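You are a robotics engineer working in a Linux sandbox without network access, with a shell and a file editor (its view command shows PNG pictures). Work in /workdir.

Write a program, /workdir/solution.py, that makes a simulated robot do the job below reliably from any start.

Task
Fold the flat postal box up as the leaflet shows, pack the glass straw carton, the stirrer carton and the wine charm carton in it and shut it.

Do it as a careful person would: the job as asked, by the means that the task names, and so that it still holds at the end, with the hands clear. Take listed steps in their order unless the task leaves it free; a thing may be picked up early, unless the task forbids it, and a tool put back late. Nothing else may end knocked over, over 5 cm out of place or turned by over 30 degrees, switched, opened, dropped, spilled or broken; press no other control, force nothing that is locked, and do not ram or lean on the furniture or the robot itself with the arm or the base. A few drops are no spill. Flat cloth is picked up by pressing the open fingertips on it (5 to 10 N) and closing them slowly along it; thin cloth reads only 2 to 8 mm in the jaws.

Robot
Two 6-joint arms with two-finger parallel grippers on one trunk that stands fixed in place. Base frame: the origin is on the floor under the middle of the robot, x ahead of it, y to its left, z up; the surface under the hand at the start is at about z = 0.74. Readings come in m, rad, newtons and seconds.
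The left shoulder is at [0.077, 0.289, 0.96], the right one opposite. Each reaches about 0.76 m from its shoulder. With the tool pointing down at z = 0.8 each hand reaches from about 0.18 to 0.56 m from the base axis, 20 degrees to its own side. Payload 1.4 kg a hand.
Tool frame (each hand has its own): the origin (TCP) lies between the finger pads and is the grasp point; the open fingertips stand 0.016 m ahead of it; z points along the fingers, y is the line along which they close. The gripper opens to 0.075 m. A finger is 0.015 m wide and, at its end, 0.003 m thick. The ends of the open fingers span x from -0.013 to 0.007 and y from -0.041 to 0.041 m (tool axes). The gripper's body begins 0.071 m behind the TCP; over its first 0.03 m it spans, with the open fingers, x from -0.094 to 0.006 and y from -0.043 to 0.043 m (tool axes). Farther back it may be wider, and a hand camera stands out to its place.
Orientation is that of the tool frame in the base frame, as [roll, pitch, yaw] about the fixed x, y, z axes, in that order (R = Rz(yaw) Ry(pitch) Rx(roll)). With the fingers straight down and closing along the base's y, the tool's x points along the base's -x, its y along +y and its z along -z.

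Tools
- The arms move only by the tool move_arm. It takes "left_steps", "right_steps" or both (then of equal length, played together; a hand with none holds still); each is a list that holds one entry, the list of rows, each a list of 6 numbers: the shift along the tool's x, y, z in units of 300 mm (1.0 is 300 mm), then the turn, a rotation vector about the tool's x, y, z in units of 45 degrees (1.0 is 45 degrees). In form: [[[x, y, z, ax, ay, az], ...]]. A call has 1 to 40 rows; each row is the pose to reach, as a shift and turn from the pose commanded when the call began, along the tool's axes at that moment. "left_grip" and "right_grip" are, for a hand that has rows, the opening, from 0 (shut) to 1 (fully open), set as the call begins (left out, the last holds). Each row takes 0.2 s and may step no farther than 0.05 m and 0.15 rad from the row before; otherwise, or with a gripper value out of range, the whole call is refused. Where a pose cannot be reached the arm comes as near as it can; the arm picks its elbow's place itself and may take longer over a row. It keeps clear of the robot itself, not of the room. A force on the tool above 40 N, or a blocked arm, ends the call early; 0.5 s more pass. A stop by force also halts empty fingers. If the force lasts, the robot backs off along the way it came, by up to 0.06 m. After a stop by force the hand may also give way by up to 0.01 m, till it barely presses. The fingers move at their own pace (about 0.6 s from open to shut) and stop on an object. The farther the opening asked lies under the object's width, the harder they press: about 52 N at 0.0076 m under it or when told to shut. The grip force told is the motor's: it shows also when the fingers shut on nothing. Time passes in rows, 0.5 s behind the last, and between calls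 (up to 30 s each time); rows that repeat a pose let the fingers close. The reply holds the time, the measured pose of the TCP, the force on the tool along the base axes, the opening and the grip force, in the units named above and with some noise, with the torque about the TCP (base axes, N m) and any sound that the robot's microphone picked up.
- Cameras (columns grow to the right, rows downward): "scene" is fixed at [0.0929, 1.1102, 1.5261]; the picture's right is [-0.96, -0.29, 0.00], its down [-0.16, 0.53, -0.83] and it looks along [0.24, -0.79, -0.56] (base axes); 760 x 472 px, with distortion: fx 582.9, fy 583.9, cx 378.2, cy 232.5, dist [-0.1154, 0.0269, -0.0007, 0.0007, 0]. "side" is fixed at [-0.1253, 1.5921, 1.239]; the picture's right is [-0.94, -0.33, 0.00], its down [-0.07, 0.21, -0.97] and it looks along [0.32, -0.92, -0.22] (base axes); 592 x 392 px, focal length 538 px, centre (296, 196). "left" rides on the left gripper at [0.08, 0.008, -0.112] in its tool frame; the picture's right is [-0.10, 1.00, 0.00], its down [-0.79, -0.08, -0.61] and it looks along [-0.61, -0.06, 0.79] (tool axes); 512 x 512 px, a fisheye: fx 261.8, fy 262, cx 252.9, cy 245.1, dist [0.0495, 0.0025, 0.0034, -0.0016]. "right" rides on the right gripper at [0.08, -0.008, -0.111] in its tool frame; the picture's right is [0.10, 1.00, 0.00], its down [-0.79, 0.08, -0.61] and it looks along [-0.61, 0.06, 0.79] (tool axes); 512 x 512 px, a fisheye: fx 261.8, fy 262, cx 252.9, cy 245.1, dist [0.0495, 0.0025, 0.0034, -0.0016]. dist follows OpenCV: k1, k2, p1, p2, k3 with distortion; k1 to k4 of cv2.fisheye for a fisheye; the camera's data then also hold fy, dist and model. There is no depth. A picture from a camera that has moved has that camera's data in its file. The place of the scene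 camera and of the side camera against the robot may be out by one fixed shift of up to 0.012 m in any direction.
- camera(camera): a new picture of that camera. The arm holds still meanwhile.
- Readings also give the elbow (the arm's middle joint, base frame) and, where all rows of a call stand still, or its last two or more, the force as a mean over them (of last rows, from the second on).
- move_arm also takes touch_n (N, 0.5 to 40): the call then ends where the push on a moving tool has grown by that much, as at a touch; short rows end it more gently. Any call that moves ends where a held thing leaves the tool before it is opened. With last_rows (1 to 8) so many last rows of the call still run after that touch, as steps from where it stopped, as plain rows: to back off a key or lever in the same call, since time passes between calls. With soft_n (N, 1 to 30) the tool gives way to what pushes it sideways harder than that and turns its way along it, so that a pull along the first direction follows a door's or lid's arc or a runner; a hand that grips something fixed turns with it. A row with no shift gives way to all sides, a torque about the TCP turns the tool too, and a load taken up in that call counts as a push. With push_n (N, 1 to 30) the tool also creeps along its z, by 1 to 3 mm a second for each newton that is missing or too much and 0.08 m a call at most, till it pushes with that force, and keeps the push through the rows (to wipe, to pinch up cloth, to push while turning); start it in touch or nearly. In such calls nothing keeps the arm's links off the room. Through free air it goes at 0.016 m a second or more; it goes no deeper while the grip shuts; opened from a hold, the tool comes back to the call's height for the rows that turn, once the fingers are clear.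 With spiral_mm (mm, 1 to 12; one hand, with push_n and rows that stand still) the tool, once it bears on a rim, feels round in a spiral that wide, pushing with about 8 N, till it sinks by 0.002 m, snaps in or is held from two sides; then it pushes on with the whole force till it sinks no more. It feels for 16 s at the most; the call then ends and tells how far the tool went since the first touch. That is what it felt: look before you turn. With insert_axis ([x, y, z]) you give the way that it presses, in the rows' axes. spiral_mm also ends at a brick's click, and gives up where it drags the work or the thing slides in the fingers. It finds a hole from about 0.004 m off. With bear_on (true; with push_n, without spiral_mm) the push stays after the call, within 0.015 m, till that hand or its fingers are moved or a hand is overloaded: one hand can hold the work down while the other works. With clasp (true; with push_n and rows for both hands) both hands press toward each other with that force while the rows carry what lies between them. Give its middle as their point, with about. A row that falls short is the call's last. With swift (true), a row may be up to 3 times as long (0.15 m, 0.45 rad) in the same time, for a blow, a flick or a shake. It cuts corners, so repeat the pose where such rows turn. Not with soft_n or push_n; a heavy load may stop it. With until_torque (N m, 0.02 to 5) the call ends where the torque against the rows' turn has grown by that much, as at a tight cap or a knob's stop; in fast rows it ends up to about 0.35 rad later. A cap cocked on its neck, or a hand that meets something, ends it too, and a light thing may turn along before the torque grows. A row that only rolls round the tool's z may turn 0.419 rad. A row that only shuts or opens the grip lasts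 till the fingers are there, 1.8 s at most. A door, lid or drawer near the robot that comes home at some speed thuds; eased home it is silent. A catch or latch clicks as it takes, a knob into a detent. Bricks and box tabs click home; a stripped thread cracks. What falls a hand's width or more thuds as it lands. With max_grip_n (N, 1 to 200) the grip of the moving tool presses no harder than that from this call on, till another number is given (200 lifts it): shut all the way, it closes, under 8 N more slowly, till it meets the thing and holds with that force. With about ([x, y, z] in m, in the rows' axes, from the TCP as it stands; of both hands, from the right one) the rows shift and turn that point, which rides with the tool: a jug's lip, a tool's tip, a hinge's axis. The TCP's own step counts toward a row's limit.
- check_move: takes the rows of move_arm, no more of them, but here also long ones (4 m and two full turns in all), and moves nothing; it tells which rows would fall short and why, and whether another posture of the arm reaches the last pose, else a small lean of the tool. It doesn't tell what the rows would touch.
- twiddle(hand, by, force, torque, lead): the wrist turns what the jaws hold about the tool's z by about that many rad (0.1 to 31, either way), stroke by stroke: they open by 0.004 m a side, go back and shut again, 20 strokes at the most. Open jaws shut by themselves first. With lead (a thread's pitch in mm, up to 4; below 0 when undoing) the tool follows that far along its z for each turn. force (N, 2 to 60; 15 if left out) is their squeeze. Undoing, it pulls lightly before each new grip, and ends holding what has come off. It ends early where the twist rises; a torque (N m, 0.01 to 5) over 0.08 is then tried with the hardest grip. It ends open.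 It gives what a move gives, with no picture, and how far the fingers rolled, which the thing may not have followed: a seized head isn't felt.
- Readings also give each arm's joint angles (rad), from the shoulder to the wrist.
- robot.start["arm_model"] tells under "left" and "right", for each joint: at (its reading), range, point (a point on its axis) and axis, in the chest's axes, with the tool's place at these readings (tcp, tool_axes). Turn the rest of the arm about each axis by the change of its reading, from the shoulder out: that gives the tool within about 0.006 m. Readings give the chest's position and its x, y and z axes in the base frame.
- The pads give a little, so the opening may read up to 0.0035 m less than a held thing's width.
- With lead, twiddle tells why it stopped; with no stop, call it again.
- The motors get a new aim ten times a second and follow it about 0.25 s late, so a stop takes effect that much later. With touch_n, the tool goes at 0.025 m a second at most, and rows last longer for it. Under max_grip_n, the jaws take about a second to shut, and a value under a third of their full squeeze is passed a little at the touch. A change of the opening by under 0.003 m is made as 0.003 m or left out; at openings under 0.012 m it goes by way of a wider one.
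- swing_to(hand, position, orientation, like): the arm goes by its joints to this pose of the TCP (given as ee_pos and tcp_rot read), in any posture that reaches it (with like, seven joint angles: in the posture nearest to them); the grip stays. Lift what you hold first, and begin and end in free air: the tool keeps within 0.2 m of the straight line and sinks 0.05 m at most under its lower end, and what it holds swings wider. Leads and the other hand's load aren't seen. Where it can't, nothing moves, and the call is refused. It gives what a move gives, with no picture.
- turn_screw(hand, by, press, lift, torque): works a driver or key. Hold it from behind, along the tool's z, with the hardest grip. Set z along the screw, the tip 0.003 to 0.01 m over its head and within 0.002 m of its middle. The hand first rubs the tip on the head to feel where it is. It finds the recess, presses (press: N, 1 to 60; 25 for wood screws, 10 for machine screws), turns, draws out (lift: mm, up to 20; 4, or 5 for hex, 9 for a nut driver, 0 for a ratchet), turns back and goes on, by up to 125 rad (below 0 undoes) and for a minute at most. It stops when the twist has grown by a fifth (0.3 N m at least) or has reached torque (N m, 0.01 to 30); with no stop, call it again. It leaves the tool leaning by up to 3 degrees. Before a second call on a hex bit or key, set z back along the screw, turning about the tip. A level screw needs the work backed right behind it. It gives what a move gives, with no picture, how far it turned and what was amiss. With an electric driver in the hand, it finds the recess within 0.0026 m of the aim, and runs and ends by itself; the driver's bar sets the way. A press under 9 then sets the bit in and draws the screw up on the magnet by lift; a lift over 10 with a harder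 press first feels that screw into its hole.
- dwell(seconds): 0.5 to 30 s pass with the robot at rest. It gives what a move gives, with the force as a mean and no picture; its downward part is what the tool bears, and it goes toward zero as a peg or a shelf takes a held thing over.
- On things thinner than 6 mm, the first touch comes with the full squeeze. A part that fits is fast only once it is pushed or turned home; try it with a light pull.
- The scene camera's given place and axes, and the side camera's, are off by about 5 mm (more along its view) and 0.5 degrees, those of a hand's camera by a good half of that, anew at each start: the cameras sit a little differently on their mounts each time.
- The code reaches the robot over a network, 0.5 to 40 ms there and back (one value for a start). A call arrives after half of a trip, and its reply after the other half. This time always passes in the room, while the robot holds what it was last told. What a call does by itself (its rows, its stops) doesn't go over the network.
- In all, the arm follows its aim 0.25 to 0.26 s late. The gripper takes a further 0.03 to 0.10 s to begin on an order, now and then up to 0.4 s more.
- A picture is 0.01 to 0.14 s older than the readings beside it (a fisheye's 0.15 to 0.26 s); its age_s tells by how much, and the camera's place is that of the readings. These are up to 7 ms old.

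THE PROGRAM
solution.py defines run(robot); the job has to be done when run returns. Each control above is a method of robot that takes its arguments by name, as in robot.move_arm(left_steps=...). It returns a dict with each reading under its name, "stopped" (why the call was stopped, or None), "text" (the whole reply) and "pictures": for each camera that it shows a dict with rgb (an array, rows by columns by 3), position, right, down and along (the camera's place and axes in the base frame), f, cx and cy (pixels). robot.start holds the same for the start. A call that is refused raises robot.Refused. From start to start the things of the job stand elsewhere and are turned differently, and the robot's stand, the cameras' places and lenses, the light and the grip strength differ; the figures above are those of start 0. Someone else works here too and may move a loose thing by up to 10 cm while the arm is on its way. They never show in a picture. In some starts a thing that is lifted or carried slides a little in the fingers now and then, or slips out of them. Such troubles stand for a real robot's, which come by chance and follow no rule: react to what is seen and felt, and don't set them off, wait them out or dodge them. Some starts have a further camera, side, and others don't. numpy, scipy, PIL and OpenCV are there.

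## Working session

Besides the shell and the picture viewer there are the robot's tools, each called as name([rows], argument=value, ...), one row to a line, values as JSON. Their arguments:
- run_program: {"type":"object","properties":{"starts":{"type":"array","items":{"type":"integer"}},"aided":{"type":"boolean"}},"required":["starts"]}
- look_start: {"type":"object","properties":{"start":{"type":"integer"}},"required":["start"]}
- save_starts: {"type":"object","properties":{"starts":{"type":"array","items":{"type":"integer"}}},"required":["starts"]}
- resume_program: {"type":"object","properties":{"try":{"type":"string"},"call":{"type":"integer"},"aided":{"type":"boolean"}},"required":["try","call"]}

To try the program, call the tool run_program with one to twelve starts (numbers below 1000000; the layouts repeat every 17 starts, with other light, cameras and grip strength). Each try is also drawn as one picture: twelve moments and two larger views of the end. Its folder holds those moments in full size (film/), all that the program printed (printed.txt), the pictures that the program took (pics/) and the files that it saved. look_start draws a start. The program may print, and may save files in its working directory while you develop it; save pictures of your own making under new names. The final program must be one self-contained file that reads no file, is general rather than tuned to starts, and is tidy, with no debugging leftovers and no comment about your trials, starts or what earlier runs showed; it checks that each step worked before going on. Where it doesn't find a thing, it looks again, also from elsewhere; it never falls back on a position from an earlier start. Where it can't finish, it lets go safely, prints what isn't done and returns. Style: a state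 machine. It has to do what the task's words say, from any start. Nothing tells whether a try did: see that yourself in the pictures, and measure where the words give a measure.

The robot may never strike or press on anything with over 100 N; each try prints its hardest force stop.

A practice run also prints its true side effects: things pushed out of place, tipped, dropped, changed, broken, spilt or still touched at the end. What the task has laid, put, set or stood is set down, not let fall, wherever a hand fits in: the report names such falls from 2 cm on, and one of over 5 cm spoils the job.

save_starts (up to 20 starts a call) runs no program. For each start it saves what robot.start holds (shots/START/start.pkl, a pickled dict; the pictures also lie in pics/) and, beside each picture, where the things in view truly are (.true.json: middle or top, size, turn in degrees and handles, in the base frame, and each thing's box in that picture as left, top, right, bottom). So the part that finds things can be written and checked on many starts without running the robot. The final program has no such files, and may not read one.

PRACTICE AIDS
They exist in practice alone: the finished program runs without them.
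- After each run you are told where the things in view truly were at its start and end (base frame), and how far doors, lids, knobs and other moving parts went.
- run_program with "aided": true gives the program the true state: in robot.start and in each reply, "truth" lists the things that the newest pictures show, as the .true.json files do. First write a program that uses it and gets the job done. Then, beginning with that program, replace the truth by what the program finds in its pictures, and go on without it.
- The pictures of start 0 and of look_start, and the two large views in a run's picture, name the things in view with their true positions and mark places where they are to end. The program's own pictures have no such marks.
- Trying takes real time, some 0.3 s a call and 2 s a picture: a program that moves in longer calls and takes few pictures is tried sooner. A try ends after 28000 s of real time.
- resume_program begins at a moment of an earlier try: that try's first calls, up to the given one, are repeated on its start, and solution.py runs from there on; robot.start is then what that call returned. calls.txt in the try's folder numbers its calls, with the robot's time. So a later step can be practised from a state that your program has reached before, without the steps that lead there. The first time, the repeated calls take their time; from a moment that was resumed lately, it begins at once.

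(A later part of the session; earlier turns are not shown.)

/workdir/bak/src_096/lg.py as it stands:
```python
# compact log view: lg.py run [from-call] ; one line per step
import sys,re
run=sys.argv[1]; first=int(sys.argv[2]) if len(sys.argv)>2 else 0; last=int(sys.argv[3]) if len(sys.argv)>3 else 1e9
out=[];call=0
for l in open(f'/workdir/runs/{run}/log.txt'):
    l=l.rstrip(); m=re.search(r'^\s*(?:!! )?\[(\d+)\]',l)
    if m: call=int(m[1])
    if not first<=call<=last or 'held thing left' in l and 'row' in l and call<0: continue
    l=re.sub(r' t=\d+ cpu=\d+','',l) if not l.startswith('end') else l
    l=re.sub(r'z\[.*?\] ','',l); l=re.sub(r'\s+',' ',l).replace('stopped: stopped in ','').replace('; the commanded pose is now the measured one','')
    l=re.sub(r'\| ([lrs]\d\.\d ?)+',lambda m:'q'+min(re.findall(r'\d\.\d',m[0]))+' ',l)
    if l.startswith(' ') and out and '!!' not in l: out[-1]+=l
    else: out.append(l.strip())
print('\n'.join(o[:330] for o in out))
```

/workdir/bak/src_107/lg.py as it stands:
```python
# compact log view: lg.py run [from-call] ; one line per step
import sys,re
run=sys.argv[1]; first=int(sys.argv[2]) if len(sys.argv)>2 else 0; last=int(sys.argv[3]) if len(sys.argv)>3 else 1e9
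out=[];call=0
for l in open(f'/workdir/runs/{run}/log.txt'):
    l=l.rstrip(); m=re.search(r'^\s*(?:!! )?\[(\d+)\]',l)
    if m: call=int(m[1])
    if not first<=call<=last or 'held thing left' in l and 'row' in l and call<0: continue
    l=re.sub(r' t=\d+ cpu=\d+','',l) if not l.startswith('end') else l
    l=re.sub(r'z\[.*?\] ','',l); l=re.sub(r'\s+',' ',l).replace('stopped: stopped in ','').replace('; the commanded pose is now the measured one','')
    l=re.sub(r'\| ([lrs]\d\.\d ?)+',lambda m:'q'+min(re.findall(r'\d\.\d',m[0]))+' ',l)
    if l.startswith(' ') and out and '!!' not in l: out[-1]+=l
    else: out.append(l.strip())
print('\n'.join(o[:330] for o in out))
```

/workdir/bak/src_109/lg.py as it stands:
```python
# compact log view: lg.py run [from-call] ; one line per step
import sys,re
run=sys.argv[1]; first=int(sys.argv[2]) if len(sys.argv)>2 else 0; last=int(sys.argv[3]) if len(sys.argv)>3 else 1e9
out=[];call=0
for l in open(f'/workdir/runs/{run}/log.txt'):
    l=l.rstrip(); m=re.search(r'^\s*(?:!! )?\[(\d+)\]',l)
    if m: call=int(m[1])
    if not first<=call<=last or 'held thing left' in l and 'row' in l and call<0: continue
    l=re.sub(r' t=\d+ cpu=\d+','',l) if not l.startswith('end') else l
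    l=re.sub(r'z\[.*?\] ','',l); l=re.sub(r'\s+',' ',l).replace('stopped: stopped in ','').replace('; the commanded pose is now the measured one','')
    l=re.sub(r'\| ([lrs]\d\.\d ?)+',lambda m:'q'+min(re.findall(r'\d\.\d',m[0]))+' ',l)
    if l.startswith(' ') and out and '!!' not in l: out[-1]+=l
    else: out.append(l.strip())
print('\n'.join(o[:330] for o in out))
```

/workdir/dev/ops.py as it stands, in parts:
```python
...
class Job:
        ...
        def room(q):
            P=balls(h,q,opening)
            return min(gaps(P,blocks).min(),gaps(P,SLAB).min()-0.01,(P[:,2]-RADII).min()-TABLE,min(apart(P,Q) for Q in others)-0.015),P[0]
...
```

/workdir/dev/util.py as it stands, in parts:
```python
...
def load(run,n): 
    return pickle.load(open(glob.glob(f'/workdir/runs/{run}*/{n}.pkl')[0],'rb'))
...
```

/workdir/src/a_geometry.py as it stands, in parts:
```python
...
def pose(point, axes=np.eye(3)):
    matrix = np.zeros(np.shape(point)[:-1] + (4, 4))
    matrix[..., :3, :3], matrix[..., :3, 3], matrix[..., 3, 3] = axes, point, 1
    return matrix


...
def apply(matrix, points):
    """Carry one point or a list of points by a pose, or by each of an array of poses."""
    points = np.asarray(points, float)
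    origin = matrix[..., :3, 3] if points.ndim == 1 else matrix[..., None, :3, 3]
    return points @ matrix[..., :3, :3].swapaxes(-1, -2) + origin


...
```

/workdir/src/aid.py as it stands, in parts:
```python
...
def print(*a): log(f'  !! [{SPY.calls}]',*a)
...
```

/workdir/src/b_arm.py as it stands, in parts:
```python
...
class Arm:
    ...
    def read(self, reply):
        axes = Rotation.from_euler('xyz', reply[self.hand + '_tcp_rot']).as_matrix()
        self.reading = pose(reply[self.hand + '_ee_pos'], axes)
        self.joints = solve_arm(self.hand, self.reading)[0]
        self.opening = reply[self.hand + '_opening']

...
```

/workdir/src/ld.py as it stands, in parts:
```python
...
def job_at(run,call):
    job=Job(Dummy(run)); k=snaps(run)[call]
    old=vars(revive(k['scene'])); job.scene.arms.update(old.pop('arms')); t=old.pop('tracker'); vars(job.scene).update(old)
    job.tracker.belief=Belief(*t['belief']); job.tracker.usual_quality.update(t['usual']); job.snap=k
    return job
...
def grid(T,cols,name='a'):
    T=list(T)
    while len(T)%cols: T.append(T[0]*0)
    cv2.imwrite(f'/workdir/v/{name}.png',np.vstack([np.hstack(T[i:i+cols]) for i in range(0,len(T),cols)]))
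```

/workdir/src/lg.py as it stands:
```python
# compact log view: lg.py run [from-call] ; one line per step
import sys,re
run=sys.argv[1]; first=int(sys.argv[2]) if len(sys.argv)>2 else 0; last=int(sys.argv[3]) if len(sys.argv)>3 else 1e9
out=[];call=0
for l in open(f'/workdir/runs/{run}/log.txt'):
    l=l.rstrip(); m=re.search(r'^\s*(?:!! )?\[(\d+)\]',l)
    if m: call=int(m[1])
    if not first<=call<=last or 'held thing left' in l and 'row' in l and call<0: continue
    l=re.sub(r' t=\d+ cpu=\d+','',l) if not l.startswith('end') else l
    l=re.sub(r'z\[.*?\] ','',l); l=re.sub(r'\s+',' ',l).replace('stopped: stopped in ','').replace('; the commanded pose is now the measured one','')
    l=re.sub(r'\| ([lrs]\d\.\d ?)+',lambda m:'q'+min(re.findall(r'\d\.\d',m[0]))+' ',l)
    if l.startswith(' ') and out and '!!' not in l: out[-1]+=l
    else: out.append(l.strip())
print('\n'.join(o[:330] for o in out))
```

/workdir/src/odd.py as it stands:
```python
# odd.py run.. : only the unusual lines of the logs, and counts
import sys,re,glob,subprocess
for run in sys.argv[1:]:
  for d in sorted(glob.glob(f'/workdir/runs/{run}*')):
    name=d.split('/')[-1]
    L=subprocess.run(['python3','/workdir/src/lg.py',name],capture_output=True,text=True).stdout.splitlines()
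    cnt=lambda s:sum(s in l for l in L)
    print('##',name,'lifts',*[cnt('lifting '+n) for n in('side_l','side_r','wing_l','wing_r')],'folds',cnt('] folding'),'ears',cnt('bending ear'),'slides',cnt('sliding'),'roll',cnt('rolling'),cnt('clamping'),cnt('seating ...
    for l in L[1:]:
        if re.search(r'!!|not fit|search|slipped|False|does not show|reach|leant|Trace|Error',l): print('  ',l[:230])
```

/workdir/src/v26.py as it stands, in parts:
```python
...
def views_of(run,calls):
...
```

```bash
cd /workdir; python3 src/odd.py 110; ls v dev | grep -i leaf
```

```text
## 110_start19 lifts 3 3 2 2 folds 4 ears 5 slides 5 roll 1 0 1 back 2 flap 1 shut 1 | end [968] t=1688 cpu=73  ['back=88', 'wing_r=90', 'wing_l=99', 'lid=94', 'flap=85']
   [739] sliding the box -> ^91 | side_l 90/90 q0.6 err -10 -0 0.0 [776] row 2 (left hand): the held thing left the tool slipped 777 plan 0.8 l at [ 0.39 0.15 82.3 ] -> ^53 ^2 | back 11/12 lid -1/-3 q0.5 err -11 -2 0.2
   [788] raising the back wall [812] the left forearm leant: slipped 812 [813] the left forearm leant: [819] view 112 left does not fit [822] search True r1.5 l0.8 s0.7 r1.6 l0.4 err -10 4 3.1 plan 0.8 l at [ 0.39 0.14 77.09] -> ^81 
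   [849] packing the glass straw carton [853] glass s False grip slid [0. 0. 0.] [0. 0. 0.]
   [867] packing the stirrer carton [871] stirrer False [871] stirrer does not show
   !! [871] In state pack: the stirrer carton is not where it was.
## 110_start24 lifts 3 11 5 3 folds 4 ears 5 slides 6 roll 1 0 1 back 1 flap 1 shut 1 | end [1202] t=2152 cpu=86 ['back=88', 'wing_l=100', 'lid=94', 'flap=85', 'wing_r=100']
   [40] lifting side_r [59] view 14 left does not fit [62] search True l0.8 s0.8 r0.8 l0.6 err 4 -2 -0.1 plan 2.0 l at [ 0.47 0.08 -154.25] -> ^0 | side_l 0/10 side_r 1/0 q0.7 err 4 -2 -0.1
   !! [315] In state fold_sides: stopped in row 3 (left hand): the arm was blocked (hand on something outside).
   [703] lifting wing_l [707] left hand out of reach: row 10 (row 10: the arm would meet the robot's body; short by 0.003 m and 0.017 rad) [708] left hand out of reach: row 1 (row 1: the arm would meet the robot's body; short by 0.00
   !! [1090] In state pack: no hand reaches the wine charm carton.
   [1093] packing the wine charm carton [1107] wine ch False [1107] wine ch does not show
   !! [1107] In state pack: the wine charm carton is not where it was.
   [1110] packing the wine charm carton [1123] wine ch False [1123] wine ch does not show
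   !! [1123] In state pack: the wine charm carton is not where it was.
   [1126] packing the wine charm carton [1139] wine ch False [1139] wine ch does not show grip slid [0. 0. 0.] [0. 0. 0.]
   [1155] shutting the lid [1164] view 178 left does not fit [1167] search True r1.3 r1.4 r1.4 l1.0 l1.1 l1.2 l1.1 l1.2 r1.4 r1.6 r1.7 r1.7 err 4 -5 -0.4 plan 1.5 r at [ 0.38 0.15 82.57] plan 1.1 r at [ 0.38 0.15 82.49] plan 1.1 r at
## 110_start27 lifts 3 4 2 0 folds 2 ears 5 slides 4 roll 1 0 1 back 0 flap 0 shut 0 | end [788] t=1458 cpu=251 ['wing_l=21']
   [593] lifting wing_l [599] heard: thud [603] view 88 left does not fit [606] search False l0.8 err 80 -15 -0.1
   !! [606] In state fold_wings: the box is not where it was. [612] search False err 80 -15 -0.1 [618] search False err 80 -15 -0.1 [624] search False err 80 -15 -0.1
   !! [624] In state recover: the box is not to be seen. [630] search False err 80 -15 -0.1 [636] search False err 80 -15 -0.1 [642] search False err 80 -15 -0.1
   !! [642] In state recover: the box is not to be seen. [648] search False err 80 -15 -0.1 [654] search False err 80 -15 -0.1 [660] search False err 80 -15 -0.1
   !! [660] In state recover: the box is not to be seen. [666] search False err 80 -15 -0.1 [672] search False err 80 -15 -0.1 [678] search False err 80 -15 -0.1
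   !! [678] In state recover: the box is not to be seen. [684] search False err 80 -15 -0.1 [690] search False err 80 -15 -0.1 [696] search False err 80 -15 -0.1
   !! [696] In state recover: the box is not to be seen. [702] search False err 80 -15 -0.1 [708] search False err 80 -15 -0.1 [714] search False err 80 -15 -0.1
   !! [714] In state recover: the box is not to be seen. [720] search False err 80 -15 -0.1 [726] search False err 80 -15 -0.1 [732] search False err 80 -15 -0.1
   !! [732] In state recover: the box is not to be seen. [738] search False err 80 -15 -0.1 [744] search False err 80 -15 -0.1 [750] search False err 80 -15 -0.1
   !! [750] In state recover: the box is not to be seen. [756] search False err 80 -15 -0.1 [762] search False err 80 -15 -0.1 [768] search False err 80 -15 -0.1
   !! [768] In state recover: the box is not to be seen. [774] search False err 80 -15 -0.1 [780] search False err 80 -15 -0.1 [786] search False err 80 -15 -0.1
   !! [786] In state recover: the box is not to be seen.
   !! [788] Not done: the lid's wings are not folded; the back wall is not raised; the lid's flap is not folded; the cartons are not all packed; the lid is not shut.
## 110_start30 lifts 0 0 0 0 folds 0 ears 0 slides 0 roll 0 0 0 back 0 flap 0 shut 0 | [8] search True s0.8 l0. []
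## 110_start31 lifts 3 8 3 3 folds 4 ears 5 slides 9 roll 1 0 1 back 1 flap 1 shut 1 | end [1173] t=2043 cpu=82 ['back=88', 'wing_l=100', 'lid=94', 'flap=86', 'wing_r=94']
   [951] sliding the box -> ^91 | side_r 90/91 q1.1 err -11 -1 0.1 [974] view 137 left does not fit [977] search True r0.8 r0.8 s0.4 l0.4 err -10 -2 -0.5 plan 1.4 l at [ 0.41 0.15 93.75] -> ^135 | flap 86/80 q1.2 err -9 -2 -0.7
   [1011] sliding the box plan 1.4 r at [ 0.41 0.15 92.79] -> ^90 | side_l 89/90 q1.0 err -9 -1 -0.0 [1031] stirrer True err [-9. -2. 0.] -1 tilt 0 grip slid [0. 0. 0.] [0. 0. 0.] [1041] right hand out of reac: row 1 (row 1: the arm 
   [1051] packing the wine charm carton [1056] wine ch False [1056] wine ch does not show
   !! [1056] In state pack: the wine charm carton is not where it was.
   [1059] packing the wine charm carton [1073] wine ch False [1073] wine ch does not show
   !! [1073] In state pack: the wine charm carton is not where it was.
   [1076] packing the wine charm carton [1090] wine ch False [1090] wine ch does not show
   !! [1090] In state pack: the wine charm carton is not where it was.
   [1093] packing the wine charm carton [1107] wine ch False [1107] wine ch does not show grip slid [0. 0. 0.] [0. 0. 0.] [1117] right hand out of reac: row 1 (row 1: the arm can't take that pose from this posture; short by 0.0 m and
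## 110_start32 lifts 4 4 5 5 folds 4 ears 5 slides 6 roll 1 0 1 back 1 flap 1 shut 1 | end [1189] t=2052 cpu=82 ['back=88', 'wing_r=98', 'wing_l=99', 'lid=93', 'flap=87']
   !! [185] In state fold_sides: stopped in row 1 (left hand): the force on the tool passed its limit at 40 N (the readings are from after the stop).
   [589] lifting wing_l [593] left hand out of reach: row 12 (row 12: the arm would meet the robot's body; short by 0.007 m and 0.035 rad) [594] left hand out of reach: row 1 (row 1: the arm would meet the robot's body; short by 0.00
   [610] lifting wing_l [614] left hand out of reach: row 13 (row 13: the arm would meet the robot's body; short by 0.009 m and 0.035 rad) plan 2.0 l at [ 0.42 0.2 104.38] -> ^31 | wing_l 12/13 q0.7 err 0 3 0.3
   [636] lifting wing_l [640] left hand out of reach: row 13 (row 13: the arm would meet the robot's body; short by 0.006 m and 0.017 rad) plan 2.0 l at [ 0.42 0.19 103.82] -> ^35 | wing_l 14/15 q0.9 err 1 3 1.1
   [986] sliding the box plan 1.2 r at [ 0.41 0.17 81.63] -> ^91 | side_l 90/90 q1.0 err 1 2 0.3 [1005] stirrer False [1005] stirrer does not show
   !! [1005] In state pack: the stirrer carton is not where it was.
   [1008] packing the stirrer carton [1022] stirrer False [1022] stirrer does not show
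   !! [1022] In state pack: the stirrer carton is not where it was.
   [1025] packing the stirrer carton [1039] stirrer False [1039] stirrer does not show
   !! [1039] In state pack: the stirrer carton is not where it was.
   [1042] packing the stirrer carton [1056] stirrer False [1056] stirrer does not show grip slid [0. 0. 0.] [0. 0. 0.]
   [1070] packing the wine charm carton [1074] wine ch False [1074] wine ch does not show
   !! [1074] In state pack: the wine charm carton is not where it was.
   [1077] packing the wine charm carton [1091] wine ch False [1091] wine ch does not show
   !! [1091] In state pack: the wine charm carton is not where it was.
   [1094] packing the wine charm carton [1108] wine ch False [1108] wine ch does not show
   !! [1108] In state pack: the wine charm carton is not where it was.
   [1111] packing the wine charm carton [1125] wine ch False [1125] wine ch does not show grip slid [0. 0. 0.] [0. 0. 0.]
   [1141] shutting the lid [1150] view 183 left does not fit [1153] search True r1.5 l1.0 r1.4 l1.0 r1.4 l1.0 r1.3 r1.2 r1.6 l1.0 r1.4 l1.0 r1.5 l1.0 r1.3 r1.6 r1.5 r1.5 s0.3 err -0 4 -0.4 plan 1.5 r at [ 0.39 0.15 82.09] plan 1.5 r 
## 110_start33 lifts 2 2 2 2 folds 4 ears 5 slides 6 roll 1 0 1 back 1 flap 1 shut 1 | end [873] t=1544 cpu=58  ['back=88', 'wing_l=101', 'lid=92', 'wing_r=99', 'flap=88']
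## 110_start34 lifts 3 4 3 2 folds 4 ears 6 slides 7 roll 1 0 1 back 1 flap 1 shut 1 | end [996] t=1785 cpu=78  ['back=88', 'wing_l=99', 'wing_r=95', 'lid=93', 'flap=87']
   [586] seating the front wall [592] heard: click, click [600] view 85 left does not fit [603] search True l1.3 l1.0 r0.5 s0.5 l0.4 err -4 3 0.9 plan 2.0 l at [ 0.42 0.19 83.68] -> ^90 | front 90/90 | err -4 3 0.9
   [842] sliding the box -> ^90 | side_l 90/90 q0.8 err -4 4 0.6 [865] view 122 left does not fit [868] search True r1.3 r1.2 l0.5 s0.3 err -4 3 0.5 plan 1.1 l at [ 0.41 0.17 82.34] -> ^135 | flap 84/80 q0.7 err -3 3 0.5
leaf.png
```

```bash
cd /workdir; cat runs/110_start30/printed.txt | tail -5; cat runs/110_start30/log.txt; ls runs/110_start30; tail -3 runs/110_start30/calls.txt | cut -c1-200; echo; python3 src/lg.py 110_start27 480 610 | cut -c1-260; echo; python3 src/lg.py 110_start24 0 330 | cut -c1-220; free -m; nproc
```

```text
   [8] search True s0.8 l0.7 r0.5 err -3 -2 -0.2
   [40] calibrate True 13 l1.1 l1.1 l1.0 l1.0 r1.0 r0.9 r0.8 s0.8 l0.7 r0.7 l0.7 r0.6 r0.5 err 2 -3 -0.2
calls.txt
film
film.png
log.txt
pics
printed.txt
solution.py
38 86.0 s dwell
39 86.0 s camera
40 90.8 s move_arm

[496] rolling the front wall [532] row 3 (right hand): the held thing left the tool [534] row 3 (right hand): the held thing left the tool [539] row 1 (right hand): the held thing left the tool [547] heard: click, click plan 1.5 r at [ 0.44 0.17 104.03] -> ^91
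[557] seating the front wall plan 2.0 l at [ 0.44 0.18 103.87] -> ^90 | front 90/90 q0.9 err -5 2 0.7
[571] lifting wing_l plan 2.0 l at [ 0.44 0.18 104. ] -> ^32 | wing_l 11/13 q0.6 err -7 3 0.2
[593] lifting wing_l [599] heard: thud [603] view 88 left does not fit [606] search False l0.8 err 80 -15 -0.1
!! [606] In state fold_wings: the box is not where it was.

[8] search True s0.3 l0.8 r0.7 err 10 -1 -179.3 [40] calibrate True 13 l0.8 l0.8 l0.8 l0.8 r0.8 l0.8 r0.7 r0.7 r0.6 r0.6 r0.4 l0.3 err 7 -1 179.9
[40] lifting side_r [59] view 14 left does not fit [62] search True l0.8 s0.8 r0.8 l0.6 err 4 -2 -0.1 plan 2.0 l at [ 0.47 0.08 -154.25] -> ^0 | side_l 0/10 side_r 1/0 q0.7 err 4 -2 -0.1
[65] lifting side_l plan 2.0 l at [ 0.47 0.08 25.77] -> ^31 | side_l 12/12 q0.6 err 3 -1 0.2
[87] lifting side_l plan 2.0 l at [ 0.47 0.08 25.95] -> ^38 | side_l 16/17 q0.8 err 4 -1 0.2
[109] lifting side_l plan 2.0 l at [ 0.47 0.08 25.81] -> ^43 | side_l 18/19 q0.8 err 4 -1 0.1
[131] folding side_l plan 1.9 l at [ 0.47 0.08 25.88] -> ^159 ^-0 ^0 | side_l 90/91 ear_lf -36/-37 ear_lb -37/-37 q0.9 err 3 -2 -0.1
[179] lifting side_r plan 1.2 r at [ 0.47 0.08 25.58] -> ^9 | side_r 0/0 q0.8 err 4 -2 0.0
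[199] lifting side_r plan 1.1 r at [ 0.47 0.09 25.95] -> ^11 | side_r 0/0 q0.8 err 5 -3 0.1
[220] lifting side_r plan 1.1 r at [ 0.46 0.1 26. ] -> ^8 | side_r 0/0 q0.8 err 4 -3 0.0
[240] lifting side_r plan 1.1 r at [ 0.46 0.11 25.79] -> ^8 | side_r 0/0 q0.8 err 5 -2 -0.2
[259] lifting side_r plan 1.0 r at [ 0.46 0.12 25.69] -> ^9 | side_r 0/0 q0.8 err 4 -2 -0.3
[279] lifting side_r plan 1.0 l at [ 0.46 0.13 25.39] -> ^15 | side_r 2/1 q0.7 err 4 -3 -0.2
[301] lifting side_r [315] row 3 (left hand): the arm was blocked (hand on something outside); the commanded pose is now the m
!! [315] In state fold_sides: stopped in row 3 (left hand): the arm was blocked (hand on something outside).
[325] lifting side_r plan 1.0 l at [ 0.45 0.13 25.24] plan 1.1 l at [ 0.45 0.14 24.92] -> ^13 | side_r 2/1 q0.7 err 4 -4 -0.4
               total        used        free      shared  buff/cache   available
Mem:            3984         390        3060          13         768        3594
Swap:              0           0           0
2
```

View /workdir/runs/110_start27/film.png

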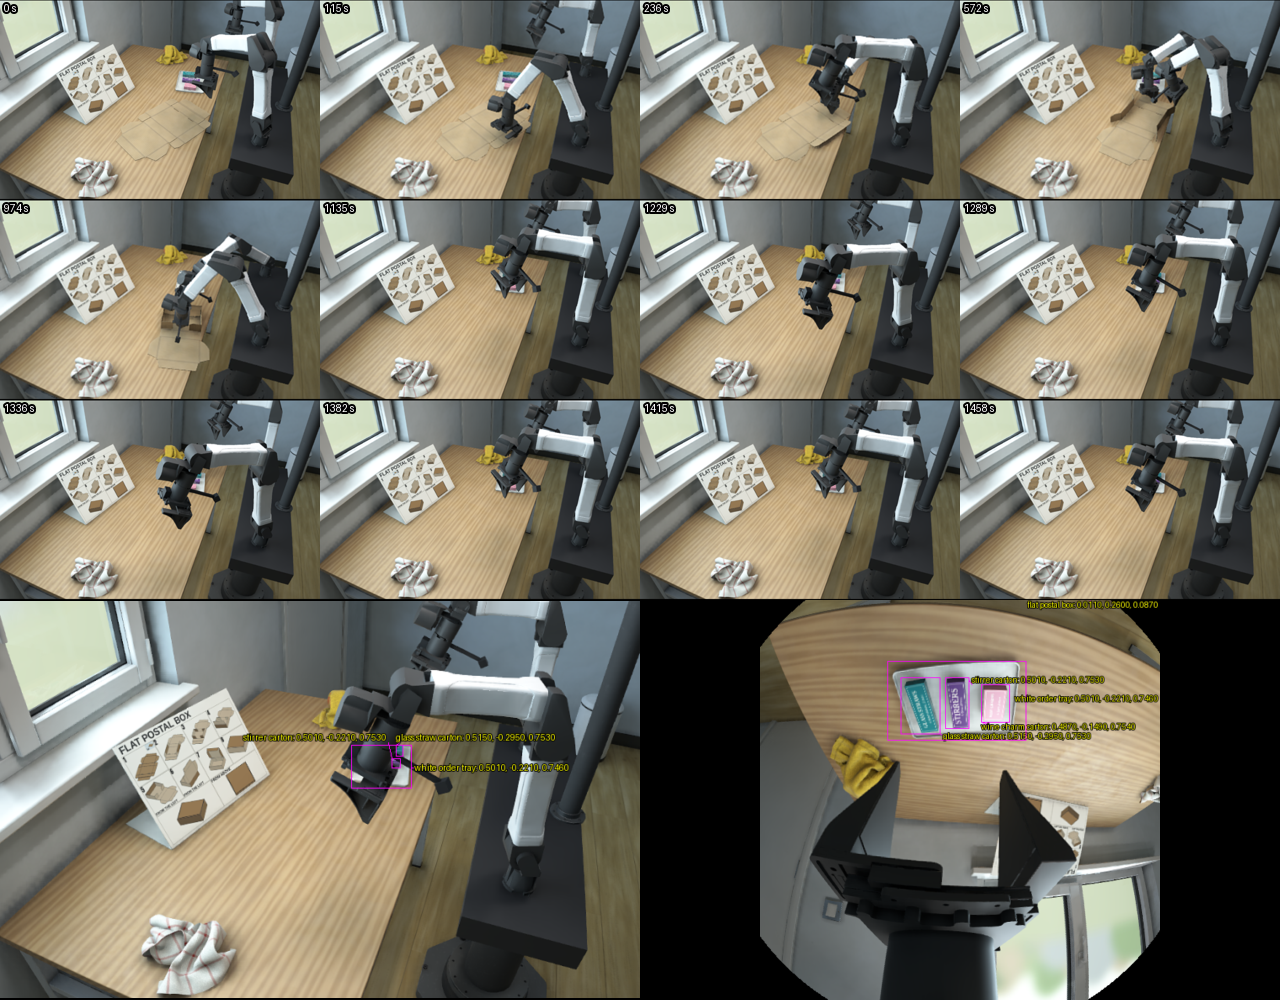

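```bash
cd /workdir; cat > src/t18.py <<'E'
exec(open('/workdir/src/ld.py').read())
R=pickle.load(open('/workdir/runs/110_start27/rec.pkl','rb'))
for k in R:
    if 588<=k['call']<=600:
        r=k['r']; w=k['ways']['left']
        print(k['call'],k['name'],round(k['time'],1),'box',None if k['place'] is None else np.round(k['place'],3),'wl',k['angles'].get('wing_l'),'way',np.round(w['point'],3),np.round(w['force'],1),'pt',np.round(k['points']['left'],3),'F',r['left_contact_force'],'o',r['left_opening'],r.get('heard',''))
E
python3 src/t18.py; sed -n 590,602p runs/110_start27/calls.txt; ls runs/110_start27/pics | tail -150 | head -20; python3 src/lg.py 110_start27 330 500 | cut -c1-200
```

```text
588 move_arm 1063.6 box [  0.441   0.173 103.673] wl 12.8 way [0.275 0.264 0.822] [0. 0. 0.] pt [0.275 0.359 0.808] F [-1.9, 4.0, 1.1] o 0.0745 
589 dwell 1064.6 box [  0.441   0.173 103.673] wl 12.8 way [0.275 0.264 0.822] [0. 0. 0.] pt [0.275 0.264 0.821] F [-2.7, 3.5, 0.9] o 0.0745 
591 move_arm 1071.6 box [  0.441   0.173 103.616] wl 12.8 way [0.304 0.384 0.822] [0. 0. 0.] pt [0.275 0.262 0.821] F [-2.6, -4.0, 0.8] o 0.0745 
592 dwell 1072.6 box [  0.441   0.173 103.616] wl 12.8 way [0.304 0.384 0.822] [0. 0. 0.] pt [0.304 0.385 0.821] F [-2.4, -3.0, 1.7] o 0.0745 
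594 move_arm 1080.1 box [  0.441   0.173 103.616] wl 12.8 way [0.312 0.371 0.803] [0. 0. 0.] pt [0.291 0.36  0.846] F [-0.1, -0.4, 2.0] o 0.0745 
595 dwell 1081.2 box [  0.441   0.173 103.616] wl 12.8 way [0.312 0.371 0.803] [0. 0. 0.] pt [0.31  0.37  0.802] F [-1.3, -0.7, 1.9] o 0.0745 
597 move_arm 1084.5 box [  0.441   0.173 103.616] wl 12.8 way [0.313 0.371 0.743] [  0.1   0.  -16. ] pt [0.312 0.371 0.803] F [-1.4, 0.0, 17.6] o 0.0745 
598 move_arm 1090.4 box [  0.44    0.173 103.714] wl 21.1 way [0.313 0.371 0.743] [  0.1   0.  -16. ] pt [0.308 0.369 0.741] F [-0.1, -0.3, 18.7] o 0.0495 
599 move_arm 1092.1 box [  0.011   0.26  259.   ] wl None way [0.313 0.371 0.743] [ 0.  0. -3.] pt [0.304 0.369 0.74 ] F [0.7, -1.2, -3.6] o 0.0745 thud
600 move_arm 1093.6 box [  0.01   0.26 258.  ] wl None way [0.313 0.371 0.803] [0. 0. 0.] pt [0.297 0.366 0.734] F [-0.3, -1.5, -4.3] o 0.0745 
590 1064.6 s camera
591 1071.6 s move_arm
592 1072.6 s dwell
593 1072.6 s camera
594 1080.1 s move_arm
595 1081.2 s dwell
596 1081.2 s camera
597 1084.5 s move_arm
598 1090.4 s move_arm
599 1092.1 s move_arm
600 1093.6 s move_arm
601 1096.0 s move_arm
602 1097.0 s dwell
695_scene.json
695_scene.png
696_left.json
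696_left.png
697_right.json
697_right.png
701_scene.json
701_scene.png
702_left.json
702_left.png
703_right.json
703_right.png
707_scene.json
707_scene.png
708_left.json
708_left.png
709_right.json
709_right.png
713_scene.json
713_scene.png
[351] bending ear_rf
[351] sliding the box -> ^91 | side_l 88/89 q0.6 err -5 3 0.1 plan 0.8 l at [ 0.46 0.25 57.96] -> ^109 | ear_rf 60/61 q0.6 err -5 3 0.5
[391] bending ear_rf plan 1.4 l at [ 0.47 0.24 52.48] -> ^161 | ear_rf 94/96 q0.7 err -6 3 0.2
[414] bending ear_lb plan 1.8 l at [ 0.47 0.24 52.28] -> ^161 | ear_lb 96/96 q0.8 err -6 3 0.2
[438] bending ear_rb
[438] sliding the box -> ^92 | side_r 92/92 q0.7 err -6 3 0.2 plan 1.4 l at [ 0.44 0.17 104.57] -> ^162 | ear_rb 96/96 q0.8 err -4 4 0.4
[479] bending front plan 1.9 r at [ 0.44 0.17 103.51] -> ^37 | front 18/18 q1.0 err -5 4 0.4
[496] rolling the front wall
```

```bash
cd /workdir; cat > src/t19.py <<'E'
__name__='x'; exec(open('/workdir/src/v26.py').read())
V=views_of('110_start27',[590,593,596])
job=job_at('110_start27',593); print(job.scene.room.edge)
grid([np.uint8(v.rgb-4)[...,::-1] for v in V],3)
R=pickle.load(open('/workdir/runs/110_start27/rec.pkl','rb'))
for k in R:
    if 574<=k['call']<=587 or 596<=k['call']<=600:
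        r=k['r']; T=pose(r['left_ee_pos'],Rotation.from_euler('xyz',r['left_tcp_rot']).as_matrix())
        o=r['left_opening']; tips=apply(T,[[0,o/2,0.015],[0,-o/2,0.015]])
        print(k['call'],round(k['time'],1),np.round(tips*1e3).ravel(),o,r['left_grasp_force'],r['left_contact_force'],r['left_torque'],{n:k['angles'].get(n) for n in ('wing_l','lid','back')},None if k['place'] is None else np.round(k['place'],3))
E
python3 src/t19.py
```

```text
(np.float64(-0.0), np.float64(0.29500000000000004))
575 1038.7 [312. 369. 742. 239. 348. 739.] 0.075 0.0 [1.0, 0.4, 18.2] [0.11, -0.58, -0.06] {'wing_l': 0.1, 'lid': 0.1, 'back': -0.1} [  0.442   0.173 103.4  ]
576 1044.6 [310. 369. 742. 248. 351. 739.] 0.0649 7.3 [-1.1, -0.3, 16.0] [0.18, -0.48, 0.03] {'wing_l': -0.0, 'lid': -0.0, 'back': -0.0} [  0.441   0.173 103.604]
577 1045.9 [313. 369. 742. 251. 351. 739.] 0.0648 6.9 [-8.5, -2.3, 24.6] [0.29, -0.84, -0.04] {'wing_l': 0.4, 'lid': -0.0, 'back': -0.0} [  0.441   0.173 103.604]
578 1046.6 [313. 369. 742. 251. 351. 741.] 0.0647 6.5 [-7.8, -1.5, 19.6] [0.24, -0.66, -0.03] {'wing_l': 3.7, 'lid': -0.0, 'back': -0.0} [  0.441   0.173 103.604]
579 1047.9 [313. 369. 742. 251. 352. 744.] 0.064 11.4 [-8.4, -3.6, 18.4] [0.36, -0.66, 0.05] {'wing_l': 7.7, 'lid': 0.0, 'back': -0.0} [  0.441   0.173 103.604]
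580 1048.6 [313. 369. 742. 252. 352. 746.] 0.0638 9.8 [-9.1, -3.9, 18.2] [0.33, -0.73, 0.07] {'wing_l': 10.9, 'lid': 0.0, 'back': -0.0} [  0.441   0.173 103.604]
581 1049.3 [314. 369. 742. 253. 352. 749.] 0.0635 7.6 [-10.2, -2.9, 17.8] [0.38, -0.64, 0.07] {'wing_l': 15.3, 'lid': 0.0, 'back': -0.0} [  0.441   0.173 103.604]
582 1050.6 [314. 369. 742. 254. 352. 753.] 0.063 9.2 [-8.3, -2.0, 18.3] [0.2, -0.63, -0.01] {'wing_l': 20.2, 'lid': 0.0, 'back': -0.1} [  0.441   0.173 103.604]
583 1051.3 [314. 369. 742. 256. 353. 756.] 0.0624 6.4 [-11.3, -2.7, 18.5] [0.25, -0.53, 0.08] {'wing_l': 25.6, 'lid': 0.0, 'back': -0.0} [  0.441   0.173 103.604]
584 1052.6 [315. 369. 741. 258. 353. 760.] 0.0616 10.3 [-7.1, -2.3, 18.4] [0.14, -0.39, 0.06] {'wing_l': 31.5, 'lid': 0.0, 'back': -0.0} [  0.441   0.173 103.604]
585 1056.2 [315. 369. 741. 258. 353. 760.] 0.0615 10.1 [-6.8, -2.5, 18.7] [0.16, -0.41, 0.04] {'wing_l': 31.5, 'lid': 0.0, 'back': -0.1} [  0.441   0.173 103.604]
586 1058.3 [309. 368. 744. 241. 349. 768.] 0.0745 0.1 [4.2, 1.6, -1.4] [0.05, 0.04, -0.1] {'wing_l': 12.8, 'lid': 0.0, 'back': -0.0} [  0.441   0.173 103.616]
587 1059.8 [315. 367. 804. 244. 348. 814.] 0.0745 0.0 [4.6, 1.8, -1.5] [-0.04, -0.13, -0.1] {'wing_l': 12.8, 'lid': 0.0, 'back': -0.0} [  0.441   0.173 103.616]
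597 1084.5 [311. 367. 742. 239. 348. 739.] 0.0745 0.3 [-1.4, 0.0, 17.6] [0.11, -0.55, -0.01] {'wing_l': 12.8, 'lid': -0.0, 'back': -0.0} [  0.441   0.173 103.616]
598 1090.4 [297. 364. 741. 249. 351. 740.] 0.0495 9.2 [-0.1, -0.3, 18.7] [0.08, -0.36, 0.06] {'wing_l': 21.1, 'lid': -1.1, 'back': -0.1} [  0.44    0.173 103.714]
599 1092.1 [301. 365. 736. 229. 346. 736.] 0.0745 0.1 [0.7, -1.2, -3.6] [-0.07, 0.03, 0.02] {'wing_l': None, 'lid': None, 'back': None} [  0.011   0.26  259.   ]
600 1093.6 [317. 369. 806. 246. 349. 803.] 0.0745 0.0 [-0.3, -1.5, -4.3] [-0.02, -0.12, 0.06] {'wing_l': None, 'lid': None, 'back': None} [  0.01   0.26 258.  ]
```

View /workdir/v/a.png

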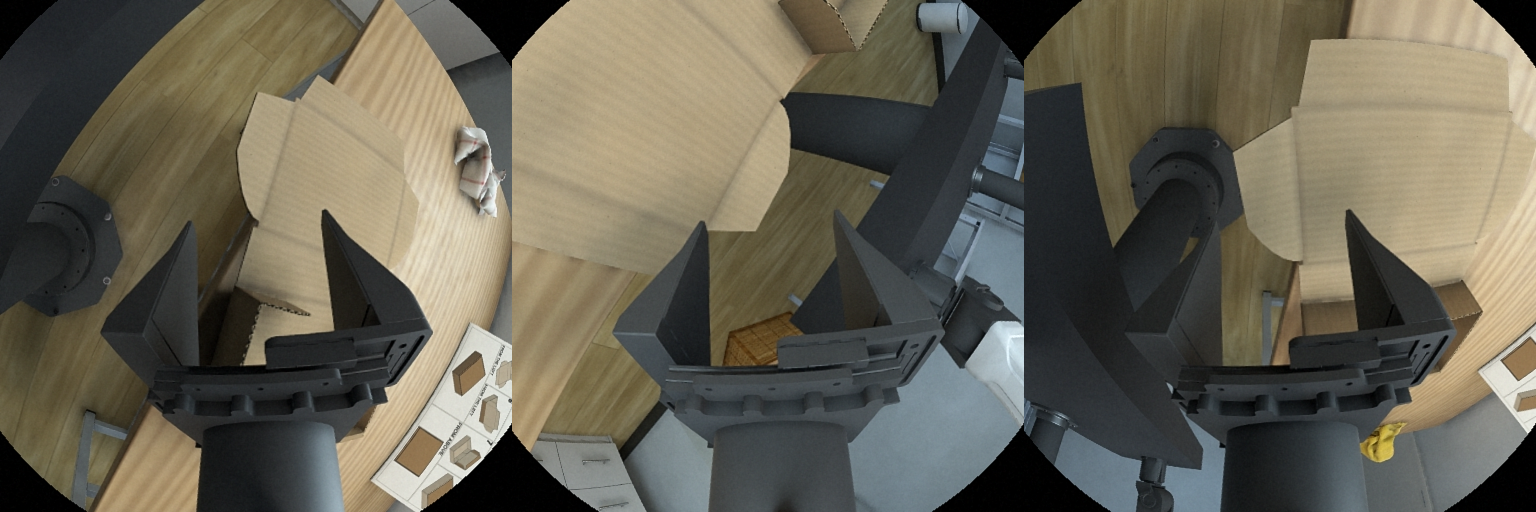

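```bash
cd /workdir; ls; wc -l src/*.py; free -m; ls runs | tail -20; df -h . | tail -1
```

```text
__pycache__
bak
dev
pics
runs
shots
solution.py
src
start0
v
   126 src/a_geometry.py
   113 src/aid.py
    78 src/aid_old.py
   247 src/b_arm.py
   101 src/c_box.py
   162 src/d1_camera.py
   151 src/d2_edges.py
   271 src/d3_tracker.py
   170 src/d4_scene.py
    55 src/d_room.py
   188 src/e2_eyes.py
   223 src/e_motion.py
   218 src/f_planner.py
     6 src/forces.py
   421 src/g_steps.py
   497 src/h_job.py
    30 src/ld.py
    14 src/lg.py
     8 src/mont.py
    10 src/odd.py
    13 src/off.py
    10 src/rec.py
    28 src/rp.py
    21 src/stub.py
     2 src/sub.py
    16 src/t0.py
    20 src/t1.py
    15 src/t10.py
    12 src/t11.py
    17 src/t12.py
     8 src/t13.py
    19 src/t14.py
    12 src/t15.py
    17 src/t16.py
    22 src/t17.py
     6 src/t18.py
    10 src/t19.py
    11 src/t2.py
     9 src/t3.py
    16 src/t4.py
     9 src/t5.py
    22 src/t6.py
    11 src/t7.py
     8 src/t8.py
    14 src/t9.py
     6 src/tab.py
    20 src/tr.py
    19 src/truth.py
     3 src/v1.py
     5 src/v10.py
    37 src/v11.py
     6 src/v12.py
     8 src/v13.py
    11 src/v14.py
    12 src/v15.py
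     8 src/v16.py
    12 src/v17.py
    19 src/v18.py
     7 src/v2.py
     9 src/v20.py
    13 src/v21.py
    12 src/v22.py
    11 src/v23.py
    23 src/v24.py
    14 src/v25.py
    22 src/v26.py
    12 src/v3.py
    22 src/v4.py
    34 src/v5.py
    22 src/v6.py
     8 src/v7.py
    12 src/v8.py
     7 src/v9.py
     5 src/variants.py
    40 src/voff.py
     0 src/x.py
  3876 total
               total        used        free      shared  buff/cache   available
Mem:            3984         364        3038          13         817        3620
Swap:              0           0           0
105_start8
106_start8
107_start12
107_start3
107_start4
107_start6
108_start11
108_start5
109_start1
109_start20
109_start22
109_start29
110_start19
110_start24
110_start27
110_start30
110_start31
110_start32
110_start33
110_start34
/dev/vda        252G  5.9G   76G   8% /
```

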